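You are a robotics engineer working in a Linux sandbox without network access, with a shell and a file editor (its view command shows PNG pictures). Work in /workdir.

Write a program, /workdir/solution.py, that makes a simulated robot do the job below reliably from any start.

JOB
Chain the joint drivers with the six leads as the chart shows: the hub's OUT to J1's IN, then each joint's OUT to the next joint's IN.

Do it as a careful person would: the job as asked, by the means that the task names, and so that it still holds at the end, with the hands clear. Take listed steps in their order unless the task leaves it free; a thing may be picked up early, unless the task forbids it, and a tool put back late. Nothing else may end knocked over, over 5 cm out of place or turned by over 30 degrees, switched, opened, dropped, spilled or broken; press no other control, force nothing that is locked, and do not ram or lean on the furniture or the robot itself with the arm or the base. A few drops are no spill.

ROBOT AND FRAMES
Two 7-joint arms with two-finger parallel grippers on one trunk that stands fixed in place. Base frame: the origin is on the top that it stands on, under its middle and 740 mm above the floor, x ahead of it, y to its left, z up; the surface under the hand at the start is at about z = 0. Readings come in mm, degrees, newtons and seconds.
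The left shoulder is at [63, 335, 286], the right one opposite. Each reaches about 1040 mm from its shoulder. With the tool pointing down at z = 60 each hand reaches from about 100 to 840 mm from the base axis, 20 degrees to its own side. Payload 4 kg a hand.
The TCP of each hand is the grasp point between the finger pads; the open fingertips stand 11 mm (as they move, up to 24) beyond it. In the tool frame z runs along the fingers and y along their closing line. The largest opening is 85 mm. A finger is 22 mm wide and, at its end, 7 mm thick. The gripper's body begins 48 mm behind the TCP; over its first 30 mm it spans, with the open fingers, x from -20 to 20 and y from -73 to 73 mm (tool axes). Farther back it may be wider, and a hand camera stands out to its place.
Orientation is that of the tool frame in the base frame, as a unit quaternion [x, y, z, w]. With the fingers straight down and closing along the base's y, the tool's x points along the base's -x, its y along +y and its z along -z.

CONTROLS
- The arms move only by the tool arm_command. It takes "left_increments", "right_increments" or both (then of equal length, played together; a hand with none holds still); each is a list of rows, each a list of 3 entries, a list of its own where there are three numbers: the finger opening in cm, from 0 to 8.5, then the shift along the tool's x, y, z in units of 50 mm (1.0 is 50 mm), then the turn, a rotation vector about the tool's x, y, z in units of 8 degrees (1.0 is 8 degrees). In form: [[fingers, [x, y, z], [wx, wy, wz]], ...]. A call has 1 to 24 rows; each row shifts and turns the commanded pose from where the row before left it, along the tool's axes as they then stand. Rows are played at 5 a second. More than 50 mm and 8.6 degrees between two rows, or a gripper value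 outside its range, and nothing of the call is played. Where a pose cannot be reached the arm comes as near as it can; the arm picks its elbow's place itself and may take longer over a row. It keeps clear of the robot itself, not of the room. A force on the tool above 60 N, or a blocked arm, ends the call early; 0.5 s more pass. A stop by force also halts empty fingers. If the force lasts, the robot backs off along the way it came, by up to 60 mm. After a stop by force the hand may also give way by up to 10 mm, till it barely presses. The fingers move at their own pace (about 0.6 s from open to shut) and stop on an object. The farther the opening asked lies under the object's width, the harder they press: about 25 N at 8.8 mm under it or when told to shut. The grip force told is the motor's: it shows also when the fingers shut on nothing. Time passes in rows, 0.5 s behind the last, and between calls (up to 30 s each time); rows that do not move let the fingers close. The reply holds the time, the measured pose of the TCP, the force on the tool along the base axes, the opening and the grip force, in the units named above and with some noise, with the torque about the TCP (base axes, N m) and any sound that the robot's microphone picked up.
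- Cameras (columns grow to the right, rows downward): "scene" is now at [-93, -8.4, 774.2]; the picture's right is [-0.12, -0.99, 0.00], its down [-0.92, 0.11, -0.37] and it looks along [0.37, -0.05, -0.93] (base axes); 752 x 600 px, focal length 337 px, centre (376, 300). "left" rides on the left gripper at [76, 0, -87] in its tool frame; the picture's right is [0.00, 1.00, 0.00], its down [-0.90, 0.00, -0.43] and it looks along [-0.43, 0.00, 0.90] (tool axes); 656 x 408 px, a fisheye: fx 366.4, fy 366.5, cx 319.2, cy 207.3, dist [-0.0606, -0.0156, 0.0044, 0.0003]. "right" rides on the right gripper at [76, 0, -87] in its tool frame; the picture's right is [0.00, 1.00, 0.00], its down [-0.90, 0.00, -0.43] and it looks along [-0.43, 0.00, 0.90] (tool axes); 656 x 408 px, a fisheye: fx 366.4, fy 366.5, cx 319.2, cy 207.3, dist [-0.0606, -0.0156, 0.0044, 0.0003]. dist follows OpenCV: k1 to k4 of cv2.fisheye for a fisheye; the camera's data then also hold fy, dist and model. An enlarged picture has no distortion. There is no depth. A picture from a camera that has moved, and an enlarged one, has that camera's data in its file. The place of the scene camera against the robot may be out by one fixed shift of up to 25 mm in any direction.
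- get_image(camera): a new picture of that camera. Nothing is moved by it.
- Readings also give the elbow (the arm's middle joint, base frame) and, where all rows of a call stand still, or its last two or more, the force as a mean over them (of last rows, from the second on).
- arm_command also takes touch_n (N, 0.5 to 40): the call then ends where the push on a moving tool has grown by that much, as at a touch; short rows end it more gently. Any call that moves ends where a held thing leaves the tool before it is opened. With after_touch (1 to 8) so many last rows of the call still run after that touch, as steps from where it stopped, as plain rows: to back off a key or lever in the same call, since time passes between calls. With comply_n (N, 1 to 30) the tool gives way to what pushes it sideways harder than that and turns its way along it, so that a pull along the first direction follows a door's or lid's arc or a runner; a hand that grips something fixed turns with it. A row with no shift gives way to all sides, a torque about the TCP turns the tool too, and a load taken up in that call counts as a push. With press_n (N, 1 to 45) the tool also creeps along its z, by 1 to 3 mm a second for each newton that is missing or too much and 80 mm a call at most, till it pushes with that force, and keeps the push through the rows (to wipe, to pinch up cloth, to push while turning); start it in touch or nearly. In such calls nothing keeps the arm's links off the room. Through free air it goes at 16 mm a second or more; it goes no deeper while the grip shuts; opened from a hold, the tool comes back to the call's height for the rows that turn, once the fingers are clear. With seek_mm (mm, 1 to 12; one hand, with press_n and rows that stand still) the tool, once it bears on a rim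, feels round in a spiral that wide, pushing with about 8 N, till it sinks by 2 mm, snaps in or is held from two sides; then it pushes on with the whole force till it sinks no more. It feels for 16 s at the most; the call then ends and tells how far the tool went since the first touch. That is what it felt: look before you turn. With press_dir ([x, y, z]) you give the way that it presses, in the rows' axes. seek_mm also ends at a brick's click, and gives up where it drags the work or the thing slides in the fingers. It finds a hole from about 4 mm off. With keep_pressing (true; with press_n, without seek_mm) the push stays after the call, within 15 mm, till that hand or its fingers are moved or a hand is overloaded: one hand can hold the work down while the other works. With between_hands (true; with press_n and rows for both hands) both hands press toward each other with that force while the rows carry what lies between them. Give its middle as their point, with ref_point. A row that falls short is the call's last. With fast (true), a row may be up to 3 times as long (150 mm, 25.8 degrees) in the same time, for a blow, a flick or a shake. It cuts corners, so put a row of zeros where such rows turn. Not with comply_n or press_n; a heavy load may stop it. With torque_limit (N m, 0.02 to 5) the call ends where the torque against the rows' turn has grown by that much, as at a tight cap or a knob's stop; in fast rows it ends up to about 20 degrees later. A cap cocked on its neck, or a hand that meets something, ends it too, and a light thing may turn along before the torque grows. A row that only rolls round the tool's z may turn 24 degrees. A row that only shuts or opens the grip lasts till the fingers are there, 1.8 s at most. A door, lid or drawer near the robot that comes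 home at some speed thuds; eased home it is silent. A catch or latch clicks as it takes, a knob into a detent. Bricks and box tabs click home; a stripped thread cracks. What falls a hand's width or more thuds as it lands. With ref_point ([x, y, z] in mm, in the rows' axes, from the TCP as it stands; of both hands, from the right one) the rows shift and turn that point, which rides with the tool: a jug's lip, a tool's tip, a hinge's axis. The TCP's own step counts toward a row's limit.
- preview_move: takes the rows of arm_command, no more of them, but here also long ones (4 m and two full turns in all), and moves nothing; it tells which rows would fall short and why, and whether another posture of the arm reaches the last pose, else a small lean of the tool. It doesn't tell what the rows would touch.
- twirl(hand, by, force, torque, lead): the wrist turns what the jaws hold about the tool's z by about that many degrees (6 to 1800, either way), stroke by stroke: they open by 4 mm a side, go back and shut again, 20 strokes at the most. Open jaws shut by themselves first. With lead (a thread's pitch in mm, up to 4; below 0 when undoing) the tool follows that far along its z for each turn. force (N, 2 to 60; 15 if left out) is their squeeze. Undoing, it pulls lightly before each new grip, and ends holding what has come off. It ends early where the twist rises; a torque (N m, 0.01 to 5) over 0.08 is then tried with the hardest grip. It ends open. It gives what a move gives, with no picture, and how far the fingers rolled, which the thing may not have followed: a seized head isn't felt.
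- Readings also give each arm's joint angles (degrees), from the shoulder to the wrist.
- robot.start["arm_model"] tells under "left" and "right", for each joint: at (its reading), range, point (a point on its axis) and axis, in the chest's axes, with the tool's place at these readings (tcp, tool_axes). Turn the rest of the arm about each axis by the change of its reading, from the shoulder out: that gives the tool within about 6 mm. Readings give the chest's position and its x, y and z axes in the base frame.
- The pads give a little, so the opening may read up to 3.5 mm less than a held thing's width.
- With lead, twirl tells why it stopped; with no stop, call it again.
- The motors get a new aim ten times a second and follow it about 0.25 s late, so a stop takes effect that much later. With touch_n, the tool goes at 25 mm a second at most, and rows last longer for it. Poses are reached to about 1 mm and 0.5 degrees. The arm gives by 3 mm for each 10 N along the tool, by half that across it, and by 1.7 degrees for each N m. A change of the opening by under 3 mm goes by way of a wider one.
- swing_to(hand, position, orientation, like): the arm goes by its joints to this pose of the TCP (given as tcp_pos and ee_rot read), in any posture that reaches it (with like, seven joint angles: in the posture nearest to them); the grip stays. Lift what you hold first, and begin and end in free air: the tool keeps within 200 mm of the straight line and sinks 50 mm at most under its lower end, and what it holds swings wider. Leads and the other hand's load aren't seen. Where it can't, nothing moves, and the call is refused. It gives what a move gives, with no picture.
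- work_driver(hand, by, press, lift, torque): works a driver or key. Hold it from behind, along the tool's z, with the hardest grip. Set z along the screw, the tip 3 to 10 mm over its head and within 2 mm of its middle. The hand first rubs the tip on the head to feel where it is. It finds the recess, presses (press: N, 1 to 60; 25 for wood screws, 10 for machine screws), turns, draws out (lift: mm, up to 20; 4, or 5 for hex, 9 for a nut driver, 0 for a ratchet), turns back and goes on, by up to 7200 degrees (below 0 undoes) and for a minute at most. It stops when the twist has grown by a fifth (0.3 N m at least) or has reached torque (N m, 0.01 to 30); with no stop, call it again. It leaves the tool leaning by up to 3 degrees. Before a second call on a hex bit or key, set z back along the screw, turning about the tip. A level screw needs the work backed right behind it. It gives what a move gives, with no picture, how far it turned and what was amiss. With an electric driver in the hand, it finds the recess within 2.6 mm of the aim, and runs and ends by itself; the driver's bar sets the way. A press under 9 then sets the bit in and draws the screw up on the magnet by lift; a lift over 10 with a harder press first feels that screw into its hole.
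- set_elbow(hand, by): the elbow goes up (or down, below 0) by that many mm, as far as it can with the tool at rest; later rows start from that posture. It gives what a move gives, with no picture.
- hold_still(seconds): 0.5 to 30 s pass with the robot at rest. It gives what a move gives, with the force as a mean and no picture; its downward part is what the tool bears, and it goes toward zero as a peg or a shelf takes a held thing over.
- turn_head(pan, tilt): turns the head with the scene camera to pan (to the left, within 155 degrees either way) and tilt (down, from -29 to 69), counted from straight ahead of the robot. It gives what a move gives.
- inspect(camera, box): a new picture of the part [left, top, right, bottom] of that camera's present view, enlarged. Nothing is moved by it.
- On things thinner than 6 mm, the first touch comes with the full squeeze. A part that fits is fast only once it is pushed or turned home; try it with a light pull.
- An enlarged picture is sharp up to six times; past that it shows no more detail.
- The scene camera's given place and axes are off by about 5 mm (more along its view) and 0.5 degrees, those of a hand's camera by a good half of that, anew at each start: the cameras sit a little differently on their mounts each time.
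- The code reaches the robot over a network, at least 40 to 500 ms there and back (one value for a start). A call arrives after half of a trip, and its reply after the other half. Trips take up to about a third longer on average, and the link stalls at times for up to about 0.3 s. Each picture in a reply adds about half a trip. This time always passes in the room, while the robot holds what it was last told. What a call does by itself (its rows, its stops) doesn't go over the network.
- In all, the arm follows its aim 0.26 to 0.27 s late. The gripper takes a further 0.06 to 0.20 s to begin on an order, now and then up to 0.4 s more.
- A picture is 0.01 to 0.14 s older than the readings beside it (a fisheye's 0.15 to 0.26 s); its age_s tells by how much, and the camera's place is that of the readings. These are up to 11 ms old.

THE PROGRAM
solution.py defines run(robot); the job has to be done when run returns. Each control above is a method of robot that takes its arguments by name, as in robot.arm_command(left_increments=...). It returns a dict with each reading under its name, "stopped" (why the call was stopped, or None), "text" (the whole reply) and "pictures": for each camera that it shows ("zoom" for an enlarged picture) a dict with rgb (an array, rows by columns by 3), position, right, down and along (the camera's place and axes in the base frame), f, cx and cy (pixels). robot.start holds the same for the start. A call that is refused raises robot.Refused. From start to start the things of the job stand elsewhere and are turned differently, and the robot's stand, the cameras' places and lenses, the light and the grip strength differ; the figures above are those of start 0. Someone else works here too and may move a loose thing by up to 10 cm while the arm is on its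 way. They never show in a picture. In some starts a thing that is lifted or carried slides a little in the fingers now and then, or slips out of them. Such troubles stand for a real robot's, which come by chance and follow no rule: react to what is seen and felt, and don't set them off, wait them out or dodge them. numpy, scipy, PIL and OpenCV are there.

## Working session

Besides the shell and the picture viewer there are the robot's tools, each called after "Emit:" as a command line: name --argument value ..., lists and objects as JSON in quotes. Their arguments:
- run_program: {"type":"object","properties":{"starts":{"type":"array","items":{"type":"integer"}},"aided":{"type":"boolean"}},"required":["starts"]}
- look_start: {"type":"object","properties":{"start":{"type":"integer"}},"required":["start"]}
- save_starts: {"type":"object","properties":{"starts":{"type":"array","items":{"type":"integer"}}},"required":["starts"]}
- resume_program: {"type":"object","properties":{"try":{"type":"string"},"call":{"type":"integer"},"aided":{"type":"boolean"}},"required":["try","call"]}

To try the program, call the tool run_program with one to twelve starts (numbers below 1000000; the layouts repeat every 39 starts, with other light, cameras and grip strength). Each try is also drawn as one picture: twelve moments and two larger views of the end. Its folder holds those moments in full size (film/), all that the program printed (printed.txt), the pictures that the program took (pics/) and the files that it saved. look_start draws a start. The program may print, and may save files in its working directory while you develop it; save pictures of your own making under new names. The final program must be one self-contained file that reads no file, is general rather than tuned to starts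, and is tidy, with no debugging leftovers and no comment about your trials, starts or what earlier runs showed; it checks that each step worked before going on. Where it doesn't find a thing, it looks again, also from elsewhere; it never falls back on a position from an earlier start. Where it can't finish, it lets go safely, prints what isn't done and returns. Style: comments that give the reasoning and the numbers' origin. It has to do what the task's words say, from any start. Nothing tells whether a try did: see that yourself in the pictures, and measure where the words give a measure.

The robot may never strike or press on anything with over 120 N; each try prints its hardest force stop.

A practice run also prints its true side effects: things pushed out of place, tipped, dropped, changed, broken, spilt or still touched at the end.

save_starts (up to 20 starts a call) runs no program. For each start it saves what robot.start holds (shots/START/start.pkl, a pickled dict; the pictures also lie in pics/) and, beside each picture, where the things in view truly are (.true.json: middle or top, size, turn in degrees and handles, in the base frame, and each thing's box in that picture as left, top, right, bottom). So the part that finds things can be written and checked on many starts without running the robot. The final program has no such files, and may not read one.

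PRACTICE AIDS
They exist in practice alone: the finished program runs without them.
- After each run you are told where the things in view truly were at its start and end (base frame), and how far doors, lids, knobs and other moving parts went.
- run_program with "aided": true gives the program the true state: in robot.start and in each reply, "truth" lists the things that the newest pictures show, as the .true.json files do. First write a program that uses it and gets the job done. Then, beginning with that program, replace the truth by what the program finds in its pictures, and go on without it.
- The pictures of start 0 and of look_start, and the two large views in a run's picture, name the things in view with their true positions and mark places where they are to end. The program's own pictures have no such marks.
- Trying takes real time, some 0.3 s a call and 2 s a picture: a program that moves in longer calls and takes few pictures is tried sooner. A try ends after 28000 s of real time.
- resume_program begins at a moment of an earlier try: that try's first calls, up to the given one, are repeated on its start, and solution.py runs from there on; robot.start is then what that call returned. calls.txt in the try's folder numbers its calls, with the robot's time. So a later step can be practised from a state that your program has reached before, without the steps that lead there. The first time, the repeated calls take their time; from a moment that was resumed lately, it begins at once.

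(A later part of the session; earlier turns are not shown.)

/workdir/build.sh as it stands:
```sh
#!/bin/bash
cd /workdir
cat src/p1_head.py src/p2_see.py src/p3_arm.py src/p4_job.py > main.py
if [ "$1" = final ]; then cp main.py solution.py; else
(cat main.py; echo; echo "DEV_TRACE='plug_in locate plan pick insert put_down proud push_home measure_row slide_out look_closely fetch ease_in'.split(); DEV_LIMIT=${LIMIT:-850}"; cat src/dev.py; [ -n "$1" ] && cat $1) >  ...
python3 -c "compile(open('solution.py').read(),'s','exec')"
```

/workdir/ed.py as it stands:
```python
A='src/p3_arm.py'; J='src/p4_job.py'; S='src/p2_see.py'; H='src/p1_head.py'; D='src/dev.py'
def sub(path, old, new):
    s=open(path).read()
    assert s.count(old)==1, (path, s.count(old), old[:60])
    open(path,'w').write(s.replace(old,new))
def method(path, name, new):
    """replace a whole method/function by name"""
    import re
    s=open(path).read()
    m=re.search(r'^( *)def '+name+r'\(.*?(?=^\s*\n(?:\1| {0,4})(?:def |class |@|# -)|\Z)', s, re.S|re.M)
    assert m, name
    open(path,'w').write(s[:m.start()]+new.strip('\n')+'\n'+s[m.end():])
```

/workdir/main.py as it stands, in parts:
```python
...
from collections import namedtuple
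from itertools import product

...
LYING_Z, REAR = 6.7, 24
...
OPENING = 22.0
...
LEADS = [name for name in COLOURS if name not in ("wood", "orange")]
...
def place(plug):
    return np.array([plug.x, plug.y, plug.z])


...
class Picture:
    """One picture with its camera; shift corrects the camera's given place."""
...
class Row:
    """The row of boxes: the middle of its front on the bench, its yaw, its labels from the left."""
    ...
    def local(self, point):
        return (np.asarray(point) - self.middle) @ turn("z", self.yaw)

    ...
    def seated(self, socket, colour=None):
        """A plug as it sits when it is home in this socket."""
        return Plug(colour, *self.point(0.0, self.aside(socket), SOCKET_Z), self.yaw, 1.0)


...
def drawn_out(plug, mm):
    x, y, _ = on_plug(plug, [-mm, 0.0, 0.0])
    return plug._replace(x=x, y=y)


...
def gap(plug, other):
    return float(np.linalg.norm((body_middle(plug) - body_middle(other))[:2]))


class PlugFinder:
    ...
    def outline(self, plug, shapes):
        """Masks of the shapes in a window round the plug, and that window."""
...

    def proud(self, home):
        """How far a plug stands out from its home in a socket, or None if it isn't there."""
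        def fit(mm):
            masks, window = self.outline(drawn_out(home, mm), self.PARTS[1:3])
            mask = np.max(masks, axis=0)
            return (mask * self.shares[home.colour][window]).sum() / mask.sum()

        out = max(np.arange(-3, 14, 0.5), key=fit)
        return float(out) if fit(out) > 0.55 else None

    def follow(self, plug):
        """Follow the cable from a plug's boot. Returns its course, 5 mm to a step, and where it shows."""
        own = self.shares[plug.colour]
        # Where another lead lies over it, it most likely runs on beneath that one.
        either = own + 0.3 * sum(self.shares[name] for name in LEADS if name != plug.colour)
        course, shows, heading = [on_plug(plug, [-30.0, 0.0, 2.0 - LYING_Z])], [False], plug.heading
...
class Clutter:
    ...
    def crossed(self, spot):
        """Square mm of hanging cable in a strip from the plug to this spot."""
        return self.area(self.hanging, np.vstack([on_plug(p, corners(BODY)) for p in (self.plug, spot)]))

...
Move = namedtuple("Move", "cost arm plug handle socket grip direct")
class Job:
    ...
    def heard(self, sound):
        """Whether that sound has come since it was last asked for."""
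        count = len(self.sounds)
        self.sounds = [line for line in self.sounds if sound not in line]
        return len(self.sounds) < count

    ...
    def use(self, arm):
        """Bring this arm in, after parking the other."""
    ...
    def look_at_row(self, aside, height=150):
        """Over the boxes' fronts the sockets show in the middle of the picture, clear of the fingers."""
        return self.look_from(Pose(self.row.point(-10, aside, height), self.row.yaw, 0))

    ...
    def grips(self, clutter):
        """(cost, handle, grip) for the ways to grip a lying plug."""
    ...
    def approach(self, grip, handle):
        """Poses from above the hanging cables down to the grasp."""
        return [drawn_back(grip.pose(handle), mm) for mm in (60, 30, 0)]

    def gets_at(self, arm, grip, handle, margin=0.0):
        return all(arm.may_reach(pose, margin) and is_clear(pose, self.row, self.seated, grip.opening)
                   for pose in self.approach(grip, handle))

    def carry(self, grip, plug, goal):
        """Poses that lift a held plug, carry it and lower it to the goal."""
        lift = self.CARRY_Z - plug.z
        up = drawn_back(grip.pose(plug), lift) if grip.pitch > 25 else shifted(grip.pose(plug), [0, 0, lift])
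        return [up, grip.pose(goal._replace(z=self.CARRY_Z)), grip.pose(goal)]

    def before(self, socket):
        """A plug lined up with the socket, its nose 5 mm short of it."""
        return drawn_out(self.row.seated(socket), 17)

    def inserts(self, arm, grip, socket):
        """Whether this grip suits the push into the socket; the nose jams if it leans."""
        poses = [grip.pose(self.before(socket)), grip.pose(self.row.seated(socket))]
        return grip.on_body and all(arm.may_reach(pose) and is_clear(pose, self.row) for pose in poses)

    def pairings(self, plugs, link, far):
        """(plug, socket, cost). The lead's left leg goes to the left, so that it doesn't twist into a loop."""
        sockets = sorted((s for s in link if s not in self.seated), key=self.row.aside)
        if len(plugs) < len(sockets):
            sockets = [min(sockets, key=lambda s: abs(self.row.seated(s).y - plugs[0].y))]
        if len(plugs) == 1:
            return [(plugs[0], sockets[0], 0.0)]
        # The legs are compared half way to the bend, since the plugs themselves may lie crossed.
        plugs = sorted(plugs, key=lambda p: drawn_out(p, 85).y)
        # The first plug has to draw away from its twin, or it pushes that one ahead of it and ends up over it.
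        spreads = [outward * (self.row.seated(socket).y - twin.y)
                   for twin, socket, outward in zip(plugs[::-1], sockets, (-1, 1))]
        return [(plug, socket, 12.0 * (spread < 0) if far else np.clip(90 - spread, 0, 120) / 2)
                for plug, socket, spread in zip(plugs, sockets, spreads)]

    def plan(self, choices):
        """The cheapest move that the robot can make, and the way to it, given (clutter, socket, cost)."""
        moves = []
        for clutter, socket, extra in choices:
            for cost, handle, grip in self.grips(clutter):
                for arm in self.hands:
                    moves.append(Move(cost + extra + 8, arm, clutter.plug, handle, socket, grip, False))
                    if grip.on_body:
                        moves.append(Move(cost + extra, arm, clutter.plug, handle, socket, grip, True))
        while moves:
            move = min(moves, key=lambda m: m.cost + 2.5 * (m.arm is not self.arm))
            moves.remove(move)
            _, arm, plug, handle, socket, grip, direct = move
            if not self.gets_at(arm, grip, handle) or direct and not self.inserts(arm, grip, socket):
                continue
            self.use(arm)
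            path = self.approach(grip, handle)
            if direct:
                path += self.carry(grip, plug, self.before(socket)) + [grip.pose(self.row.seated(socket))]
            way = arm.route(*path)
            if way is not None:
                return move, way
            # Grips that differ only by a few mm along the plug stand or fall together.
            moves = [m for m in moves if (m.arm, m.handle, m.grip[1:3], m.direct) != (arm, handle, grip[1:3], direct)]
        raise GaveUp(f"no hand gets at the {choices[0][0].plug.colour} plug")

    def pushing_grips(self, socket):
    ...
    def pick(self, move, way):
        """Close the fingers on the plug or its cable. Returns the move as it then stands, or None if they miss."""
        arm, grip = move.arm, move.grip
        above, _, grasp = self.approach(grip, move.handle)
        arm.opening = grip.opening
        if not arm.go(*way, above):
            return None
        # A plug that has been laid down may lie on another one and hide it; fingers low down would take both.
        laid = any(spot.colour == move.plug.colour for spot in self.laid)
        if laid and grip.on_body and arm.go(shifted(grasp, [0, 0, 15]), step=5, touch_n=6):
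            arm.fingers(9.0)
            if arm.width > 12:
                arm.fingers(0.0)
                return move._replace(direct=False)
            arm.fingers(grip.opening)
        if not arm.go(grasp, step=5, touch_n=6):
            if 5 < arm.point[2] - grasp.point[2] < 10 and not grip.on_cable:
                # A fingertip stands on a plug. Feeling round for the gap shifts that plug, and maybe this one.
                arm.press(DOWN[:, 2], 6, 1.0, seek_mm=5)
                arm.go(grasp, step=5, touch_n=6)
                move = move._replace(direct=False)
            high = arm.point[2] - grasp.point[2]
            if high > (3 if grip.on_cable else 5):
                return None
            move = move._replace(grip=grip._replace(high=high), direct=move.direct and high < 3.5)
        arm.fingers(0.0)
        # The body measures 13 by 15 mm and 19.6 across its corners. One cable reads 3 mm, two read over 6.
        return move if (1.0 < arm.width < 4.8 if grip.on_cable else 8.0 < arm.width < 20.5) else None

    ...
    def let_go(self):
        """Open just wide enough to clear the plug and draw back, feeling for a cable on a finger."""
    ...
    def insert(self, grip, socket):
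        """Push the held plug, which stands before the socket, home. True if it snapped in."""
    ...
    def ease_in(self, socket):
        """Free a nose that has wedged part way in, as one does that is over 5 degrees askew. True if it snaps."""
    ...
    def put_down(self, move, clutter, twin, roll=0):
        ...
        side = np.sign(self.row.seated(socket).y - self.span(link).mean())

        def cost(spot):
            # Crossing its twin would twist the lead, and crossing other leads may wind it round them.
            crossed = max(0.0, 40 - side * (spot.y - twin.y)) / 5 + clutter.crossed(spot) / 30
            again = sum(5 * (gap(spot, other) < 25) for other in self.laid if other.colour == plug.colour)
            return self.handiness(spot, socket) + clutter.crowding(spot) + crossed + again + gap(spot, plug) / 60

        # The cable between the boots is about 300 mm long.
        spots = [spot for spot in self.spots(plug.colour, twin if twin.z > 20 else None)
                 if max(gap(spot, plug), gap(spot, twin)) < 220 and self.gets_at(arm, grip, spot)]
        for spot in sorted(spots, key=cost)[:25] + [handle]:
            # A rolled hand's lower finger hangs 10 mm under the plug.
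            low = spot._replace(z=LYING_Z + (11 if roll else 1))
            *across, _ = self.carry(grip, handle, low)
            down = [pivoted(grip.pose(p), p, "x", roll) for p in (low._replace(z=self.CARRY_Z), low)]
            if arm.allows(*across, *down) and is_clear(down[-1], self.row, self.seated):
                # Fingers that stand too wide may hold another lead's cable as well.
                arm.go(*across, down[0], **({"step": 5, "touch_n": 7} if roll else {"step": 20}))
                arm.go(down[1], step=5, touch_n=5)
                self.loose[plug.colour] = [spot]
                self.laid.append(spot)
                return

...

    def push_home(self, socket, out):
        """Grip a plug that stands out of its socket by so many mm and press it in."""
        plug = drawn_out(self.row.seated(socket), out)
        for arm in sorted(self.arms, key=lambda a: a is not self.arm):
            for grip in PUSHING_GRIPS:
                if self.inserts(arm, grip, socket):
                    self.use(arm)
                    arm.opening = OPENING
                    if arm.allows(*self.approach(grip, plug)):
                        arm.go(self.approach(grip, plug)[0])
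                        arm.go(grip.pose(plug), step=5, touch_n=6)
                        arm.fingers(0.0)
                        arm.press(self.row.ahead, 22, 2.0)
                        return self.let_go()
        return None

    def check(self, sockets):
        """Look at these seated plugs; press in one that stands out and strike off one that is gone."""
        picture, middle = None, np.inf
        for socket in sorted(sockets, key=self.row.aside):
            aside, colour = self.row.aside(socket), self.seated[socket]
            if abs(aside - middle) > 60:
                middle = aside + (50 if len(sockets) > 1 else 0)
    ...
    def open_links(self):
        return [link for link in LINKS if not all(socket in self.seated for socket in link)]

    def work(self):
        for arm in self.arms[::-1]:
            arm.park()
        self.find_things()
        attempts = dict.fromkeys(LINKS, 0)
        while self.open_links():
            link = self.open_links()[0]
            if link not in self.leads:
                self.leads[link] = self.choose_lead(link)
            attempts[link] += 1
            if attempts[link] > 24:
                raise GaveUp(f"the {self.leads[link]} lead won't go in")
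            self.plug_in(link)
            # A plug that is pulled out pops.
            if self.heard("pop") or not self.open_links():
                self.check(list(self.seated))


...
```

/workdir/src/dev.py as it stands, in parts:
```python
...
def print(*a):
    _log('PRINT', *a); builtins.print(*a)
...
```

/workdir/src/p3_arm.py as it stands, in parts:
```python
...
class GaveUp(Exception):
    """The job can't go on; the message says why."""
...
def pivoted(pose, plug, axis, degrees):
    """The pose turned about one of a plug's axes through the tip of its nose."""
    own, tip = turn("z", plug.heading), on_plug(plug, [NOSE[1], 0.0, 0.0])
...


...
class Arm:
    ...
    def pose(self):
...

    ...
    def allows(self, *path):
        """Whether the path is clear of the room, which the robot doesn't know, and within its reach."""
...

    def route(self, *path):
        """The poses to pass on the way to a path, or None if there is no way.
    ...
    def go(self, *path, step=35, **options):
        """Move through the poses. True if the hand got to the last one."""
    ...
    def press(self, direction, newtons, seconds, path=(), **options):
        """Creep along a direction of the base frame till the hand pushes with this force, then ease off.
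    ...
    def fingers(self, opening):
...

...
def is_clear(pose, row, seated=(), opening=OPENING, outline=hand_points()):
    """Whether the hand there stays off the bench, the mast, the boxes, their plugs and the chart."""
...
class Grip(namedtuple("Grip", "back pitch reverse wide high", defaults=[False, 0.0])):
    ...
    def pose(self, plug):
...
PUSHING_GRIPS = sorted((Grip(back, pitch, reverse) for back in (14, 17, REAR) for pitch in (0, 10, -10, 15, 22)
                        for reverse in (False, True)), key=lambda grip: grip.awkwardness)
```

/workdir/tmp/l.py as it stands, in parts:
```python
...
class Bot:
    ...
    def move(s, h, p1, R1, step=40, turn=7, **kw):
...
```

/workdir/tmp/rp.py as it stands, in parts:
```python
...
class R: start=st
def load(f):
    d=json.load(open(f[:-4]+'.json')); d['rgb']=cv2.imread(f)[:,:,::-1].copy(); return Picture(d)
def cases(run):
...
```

```bash
cd /workdir && grep -n -B6 "proud None" runs/025_start13/dev.log | cut -c1-160; cat mo.py
```

```text
372-   #257 t386 arm_c r {'touch_n': 7} [189.9  62.  101.3] F [ 0.   0.2 -0.5] w 45.3 q [ 66  30  -7 109   4  41 105]  
373-   #258 t388 arm_c r {'touch_n': 5} [191.2  60.2 121.9] F [-0.2  0.2 -0.1] w 45.3 q [ 66  28  -7 108   4  44 104]  
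374-   #259 preview r every row is in reach
375-   #260 t390 arm_c r  [207.7  57.3 149.7] F [ 0.6 -0.5  0.8] w 85.4 q [ 64  25  -8 106   4  49 106]  
376-   #261 get_image {'camera': 'right'}
377-> proud _ [J1 OUT] blue 
378:< proud None
379-   #262 preview r every row is in reach
380-   #263 t392 arm_c r  [207.3  57.4 128.6] F [ 0.2 -0.6 -0.3] w 85.4 q [ 64  28  -8 108   5  45 106]  
381-   #264 get_image {'camera': 'right'}
382-> proud _ [J1 OUT] blue 
383:< proud None
import sys,cv2,numpy as np,glob,re
# mo.py RUN n n n ... : montage of the pictures taken at these dev.log call numbers (nearest later picture)
run=sys.argv[1]
log=[int(m.group(1)) for m in re.finditer(r'#(\d+) (?:get_image|inspect)',open(f'runs/{run}/dev.log').read())]
pics=[f for f in sorted(glob.glob(f'runs/{run}/pics/*.png'),key=lambda f:int(f.split('/')[-1].split('_')[0])) if not f.split('/')[-1].startswith('000')]
ims=[]
for n in map(int,sys.argv[2:]):
    i=next(i for i,k in enumerate(log) if k>=n)
    im=cv2.resize(cv2.imread(pics[i]),(656,408),interpolation=cv2.INTER_AREA); cv2.putText(im,f'#{log[i]}',(5,400),0,0.7,(0,255,0),2); ims.append(im); print(log[i],pics[i])
if len(ims)%2: ims.append(ims[0]*0)
cv2.imwrite('tmp/m.png',np.vstack([np.hstack(ims[i:i+2]) for i in range(0,len(ims),2)]))
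```

```bash
cd /workdir && python3 mo.py 025_start13 261 264
```

```text
261 runs/025_start13/pics/299_right.png
264 runs/025_start13/pics/302_right.png
```

View /workdir/tmp/m.png

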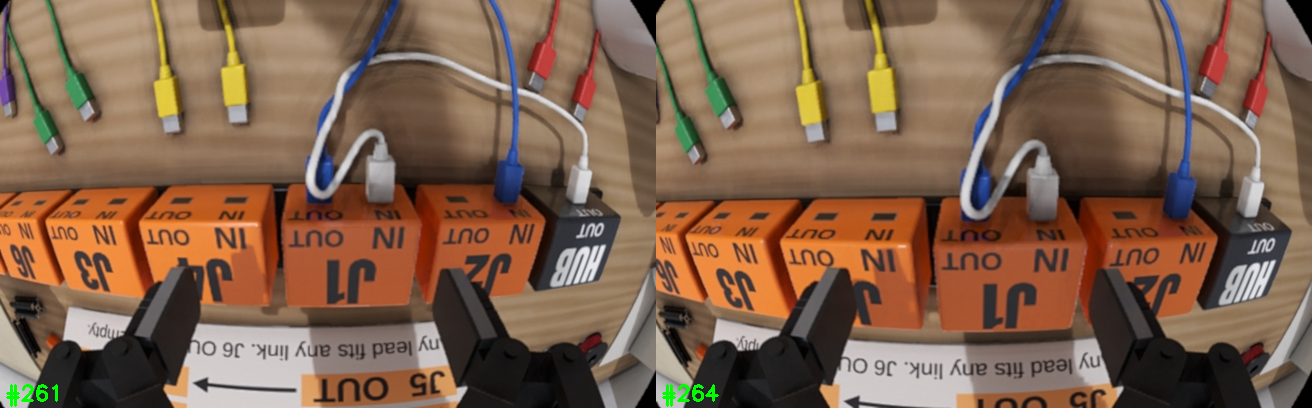

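```bash
cd /workdir && cat > tmp/e1.py <<'E'
import sys; sys.path.insert(0,'/workdir')
from ed import *
method(S,'proud','''
    def proud(self, home):
        """How far a plug stands out from its home in a socket, or None if it isn't there."""
        others = sum(self.shares[name] for name in LEADS if name != home.colour)

        def fit(mm):
            masks, window = self.outline(drawn_out(home, mm), self.PARTS[1:3])
            mask = np.max(masks, axis=0)
            # Where another lead lies over it, up to half of it, the picture tells nothing.
            visible = max((mask * (1 - others[window])).sum(), mask.sum() / 2)
            return (mask * self.shares[home.colour][window]).sum() / visible

        out = max(np.arange(-3, 14, 0.5), key=fit)
        return float(out) if fit(out) > 0.55 else None
''')
sub(H,'from itertools import product','from itertools import dropwhile, product')
method(J,'pairings','''
    def hemmed(self, plug):
        """How closely a lying plug is shut in between the boxes and a seated plug, from 0 to 1."""
        ahead, left, _ = self.row.local(place(plug))
        nearest = min((abs(left - self.row.aside(socket)) for socket in self.seated), default=np.inf)
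        return np.clip((ahead + 70) / 25, 0, 1) * np.clip((90 - nearest) / 30, 0, 1)

    def pairings(self, plugs, link, far):
        """(plug, socket, cost). The lead's left leg goes to the left, so that it doesn't twist into a loop."""
        sockets = sorted((s for s in link if s not in self.seated), key=self.row.aside)
        if len(plugs) < len(sockets):
            sockets = [min(sockets, key=lambda s: abs(self.row.seated(s).y - plugs[0].y))]
        if len(plugs) == 1:
            return [(plugs[0], sockets[0], 0.0)]
        # The legs are compared half way to the bend, since the plugs themselves may lie crossed.
        plugs = sorted(plugs, key=lambda p: drawn_out(p, 85).y)
        pairings = []
        for plug, twin, socket, outward in zip(plugs, plugs[::-1], sockets, (-1, 1)):
            # The first plug has to draw away from its twin, or it pushes that one ahead of it and ends up over it.
            # Even so the twin creeps toward the boxes, which may leave the fingers no room.
            spread = outward * (self.row.seated(socket).y - twin.y)
            cost = 12.0 * (spread < 0) if far else np.clip(90 - spread, 0, 120) / 2 + 8 * self.hemmed(twin)
            pairings.append((plug, socket, cost))
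        return pairings
''')
method(J,'plan','''
    def plan(self, choices):
        """The cheapest move that the robot can make, and the way to it, given (clutter, socket, cost)."""
        def hopeless(move):
            return (not self.gets_at(move.arm, move.grip, move.handle)
                    or move.direct and not self.inserts(move.arm, move.grip, move.socket))

        moves = [Move(cost + extra + 8 * (not direct), arm, clutter.plug, handle, socket, grip, direct)
                 for clutter, socket, extra in choices for cost, handle, grip in self.grips(clutter)
                 for arm in self.hands for direct in {False, grip.on_body}]
        # Only the arm at work can be asked what it reaches. A change of arms takes 15 s, so each weighs more.
        change = 2.5
        while moves := list(dropwhile(hopeless, sorted(moves, key=lambda m: m.cost + change * (m.arm is not self.arm)))):
            _, arm, plug, handle, socket, grip, direct = moves[0]
            change += 3 * (arm is not self.arm)
            self.use(arm)
            path = self.approach(grip, handle)
            if direct:
                path += self.carry(grip, plug, self.before(socket)) + [grip.pose(self.row.seated(socket))]
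            way = arm.route(*path)
            if way is not None:
                return moves[0], way
            # Grips that differ only by a few mm along the plug stand or fall together.
            moves = [m for m in moves if (m.arm, m.handle, m.grip[1:3], m.direct) != (arm, handle, grip[1:3], direct)]
        raise GaveUp(f"no hand gets at the {choices[0][0].plug.colour} plug")
''')
sub(J,'''One cable reads 3 mm, two read over 6.
        return move if (1.0 < arm.width''','''One cable reads up to 3.5 mm, two over 6.
        return move if (0.5 < arm.width''')
sub(J,'''        # The cable between the boots is about 300 mm long.
        spots = [spot for spot in self.spots(plug.colour, twin if twin.z > 20 else None)
                 if max(gap(spot, plug), gap(spot, twin)) < 220 and self.gets_at(arm, grip, spot)]
        for spot in sorted(spots, key=cost)[:25] + [handle]:
            # A rolled hand's lower finger hangs 10 mm under the plug.
            low = spot._replace(z=LYING_Z + (11 if roll else 1))
            *across, _ = self.carry(grip, handle, low)
            down = [pivoted(grip.pose(p), p, "x", roll) for p in (low._replace(z=self.CARRY_Z), low)]
            if arm.allows(*across, *down) and is_clear(down[-1], self.row, self.seated):
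''','''        # A hand that leans steeply, as it must by the mast, would meet the boxes; it rights itself on the way.
        leans = [grip] + [grip._replace(pitch=pitch) for pitch in (22, 10) if 0 < grip.pitch - pitch <= 30]
        # The cable between the boots is about 300 mm long.
        options = [(cost(spot) + (grip.pitch - lean.pitch) / 15, spot, lean)
                   for spot in self.spots(plug.colour, twin if twin.z > 20 else None) for lean in leans
                   if max(gap(spot, plug), gap(spot, twin)) < 220 and self.gets_at(arm, lean, spot)]
        for _, spot, lean in sorted(options)[:25] + [(0, handle, grip)]:
            # A rolled hand's lower finger hangs 10 mm under the plug.
            low = spot._replace(z=LYING_Z + (11 if roll else 1))
            across = [self.carry(grip, handle, low)[0], lean.pose(low._replace(z=self.CARRY_Z))]
            down = [pivoted(lean.pose(p), p, "x", roll) for p in (low._replace(z=self.CARRY_Z), low)]
            if arm.allows(*across, *down) and is_clear(down[-1], self.row, self.seated):
''')
method(J,'push_home','''
    def push_home(self, socket, out):
        """Grip a plug that stands out of its socket by so many mm and press it in. True if it is there and home."""
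        plug = drawn_out(self.row.seated(socket), out)
        for arm, grip in product(sorted(self.arms, key=lambda a: a is not self.arm), PUSHING_GRIPS):
            if self.inserts(arm, grip, socket):
                self.use(arm)
                arm.opening = OPENING
                if arm.allows(*self.approach(grip, plug)):
                    arm.go(self.approach(grip, plug)[0])
                    arm.go(grip.pose(plug), step=5, touch_n=6)
                    arm.fingers(0.0)
                    home = arm.width > 12
                    if home:
                        self.heard("snap")
                        arm.press(self.row.ahead, 22, 2.0)
                        # One that only seemed to stand out doesn't snap.
                        home = self.heard("snap") or out < 6 or self.ease_in(socket)
                    self.let_go()
                    return home
        return False
''')
method(J,'check','''
    def check(self, sockets, popped=False):
        """Look at these seated plugs; press in one that stands out and strike off one that is gone."""
        # The cameras are out by up to 5 mm, so unless something has popped since, a plug's snap counts for more.
        limit, picture, middle = 3 if popped else 6, None, np.inf
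        for socket in sorted(sockets, key=self.row.aside):
            aside, colour = self.row.aside(socket), self.seated[socket]
            if abs(aside - middle) > 60:
                middle = aside + (50 if len(sockets) > 1 else 0)
                picture = self.look_at_row(middle)
            out = self.proud(picture, socket, colour)
            if out is None or out > limit:
                out = self.proud(self.look_at_row(aside, 130), socket, colour)
            if (out is None or out > limit) and not self.push_home(socket, out or 0.0):
                del self.seated[socket]
''')
sub(J,'''            if self.heard("pop") or not self.open_links():
                self.check(list(self.seated))''','''            while self.heard("pop"):
                self.check(list(self.seated), popped=True)
            if not self.open_links():
                self.check(list(self.seated))''')
E
python3 tmp/e1.py && ./build.sh final && python3 -V && cat > tmp/t_p.py <<'E'
import sys; sys.path.insert(0,'/workdir/tmp')
from rp import *
for run in sys.argv[1:]:
    lines=open(f'/workdir/runs/{run}/dev.log').read().split('\n')
    m=re.search(r'ROW Row\(\[ *(\S+) +(\S+).*?\],(\S+)\)','\n'.join(lines)); row=Row((float(m[1]),float(m[2])),float(m[3]),"HUB J2 J1 J4 J3 J6 J5".split())
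    pics=[f for f in sorted(glob.glob(f'/workdir/runs/{run}/pics/*.png'),key=lambda f:int(f.split('/')[-1].split('_')[0])) if not f.split('/')[-1].startswith('000')]
    job=Job(R); job.row=row; k=-1; out=[]
    for l,l2 in zip(lines,lines[1:]):
        if re.search(r'#\d+ (get_image|inspect)',l): k+=1
        m=re.match(r'> proud _ \[(\w+) (\w+)\] (\w+)',l)
        if m: out.append(f'{l2.split()[2]}>{job.proud(load(pics[k]),(m[1],m[2]),m[3])}')
    print(run,*out)
E
python3 tmp/t_p.py 025_start13 025_start1 025_start8
```

```text
Python 3.13.15
025_start13 0.5>-2.0 2.5>-0.5 1.5>-3.0 None>-1.0 None>-1.0
025_start1 1.0>2.5 1.0>3.0 2.0>2.5 1.0>2.0 1.0>2.5 -0.5>-1.0 None>None 13.5>13.5 0.0>1.5 -0.5>-0.5 -1.0>1.0 -2.0>0.0 -0.5>0.5 -1.0>0.5 -1.0>0.0 -1.5>0.0 -1.0>1.0
025_start8 1.0>-3.0 3.5>0.5 3.0>-1.5 2.0>-3.0 1.5>-3.0 4.5>-1.0 4.0>-1.5 1.5>-3.0 2.0>3.0 2.0>3.0 1.0>1.5 1.0>3.0 1.0>2.5 1.0>3.0 0.5>2.5 1.0>2.5 1.5>3.0 2.0>3.0 0.5>-3.0 1.0>2.5 2.0>3.0 2.5>-2.0 4.5>None 5.5>8.5 1.0>2.5 2.5>-3.0 1.0>-3.0
```

```bash
cd /workdir && cat > tmp/e2.py <<'E'
import sys; sys.path.insert(0,'/workdir')
from ed import *
method(S,'proud','''
    def proud(self, home):
        """How far a plug stands out from its home in a socket, or None if it isn't there."""
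        def fit(mm, colours):
            masks, window = self.outline(drawn_out(home, mm), self.PARTS[1:3])
            mask = np.max(masks, axis=0)
            return sum((mask * self.shares[name][window]).sum() for name in colours) / mask.sum()

        out = max(np.arange(-3, 14, 0.5), key=lambda mm: fit(mm, [home.colour]))
        # Another lead may lie over it.
        return float(out) if fit(out, [home.colour]) > 0.3 and fit(out, LEADS) > 0.55 else None
''')
sub('tmp/rp.py','''def load(f):
    d=json.load(open(f[:-4]+'.json')); d['rgb']=cv2.imread(f)[:,:,::-1].copy(); return Picture(d)''','''CT=np.array([[0,1,0],[-0.9,0,-0.43],[-0.43,0,0.9]]); _E={}
def load(f):
    d=json.load(open(f[:-4]+'.json')); d['rgb']=cv2.imread(f)[:,:,::-1].copy()
    run=f.split('/pics')[0]
    if run not in _E:
        l=[l for l in open(run+'/dev.log') if l.startswith('ROW')][0]
        _E[run]=eval(l[l.index(') [')+2:].replace('array','np.array'))
    e=_E[run][int('left' in f.split('/')[-1])] if 'scene' not in f and 'zoom' not in f else None
    return Picture(d, (0,0,0) if e is None else np.array([d['right'],d['down'],d['along']]).T@CT@e)''')
E
python3 tmp/e2.py && ./build.sh final && python3 tmp/t_p.py 025_start13 025_start1 025_start8
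```

```text
025_start13 0.5>0.5 2.5>2.5 1.5>1.5 None>2.0 None>2.0
025_start1 1.0>1.0 1.0>1.0 2.0>2.0 1.0>0.5 1.0>1.0 -0.5>-0.5 None>None 13.5>13.5 0.0>-0.5 -0.5>-0.5 -1.0>-0.5 -2.0>-2.0 -0.5>-0.5 -1.0>-1.0 -1.0>-1.0 -1.5>-1.5 -1.0>-1.0
025_start8 1.0>1.0 3.5>3.5 3.0>3.0 2.0>2.0 1.5>1.5 4.5>4.5 4.0>4.0 1.5>1.5 2.0>2.0 2.0>2.0 1.0>1.0 1.0>1.0 1.0>1.0 1.0>1.0 0.5>1.0 1.0>1.0 1.5>1.5 2.0>2.0 0.5>0.5 1.0>1.0 2.0>2.0 2.5>2.5 4.5>4.5 5.5>5.5 1.0>1.5 2.5>2.5 1.0>1.0
```

```bash
cd /workdir && cat > tmp/e3.py <<'E'
import sys; sys.path.insert(0,'/workdir')
from ed import *
sub(J,'''                        home = self.heard("snap") or out < 6 or self.ease_in(socket)
''','''                        home = self.heard("snap") or out < 6 or self.ease_in(socket)
                        if not home:
                            arm.go(grip.pose(self.before(socket)), step=4)
''')
sub(J,'''press it in. True if it is there and home."""''','''press it in, or else draw it out.

        True if it is there and home.
        """''')
E
python3 tmp/e3.py && LIMIT=1400 ./build.sh
```

```text
(no output)
```

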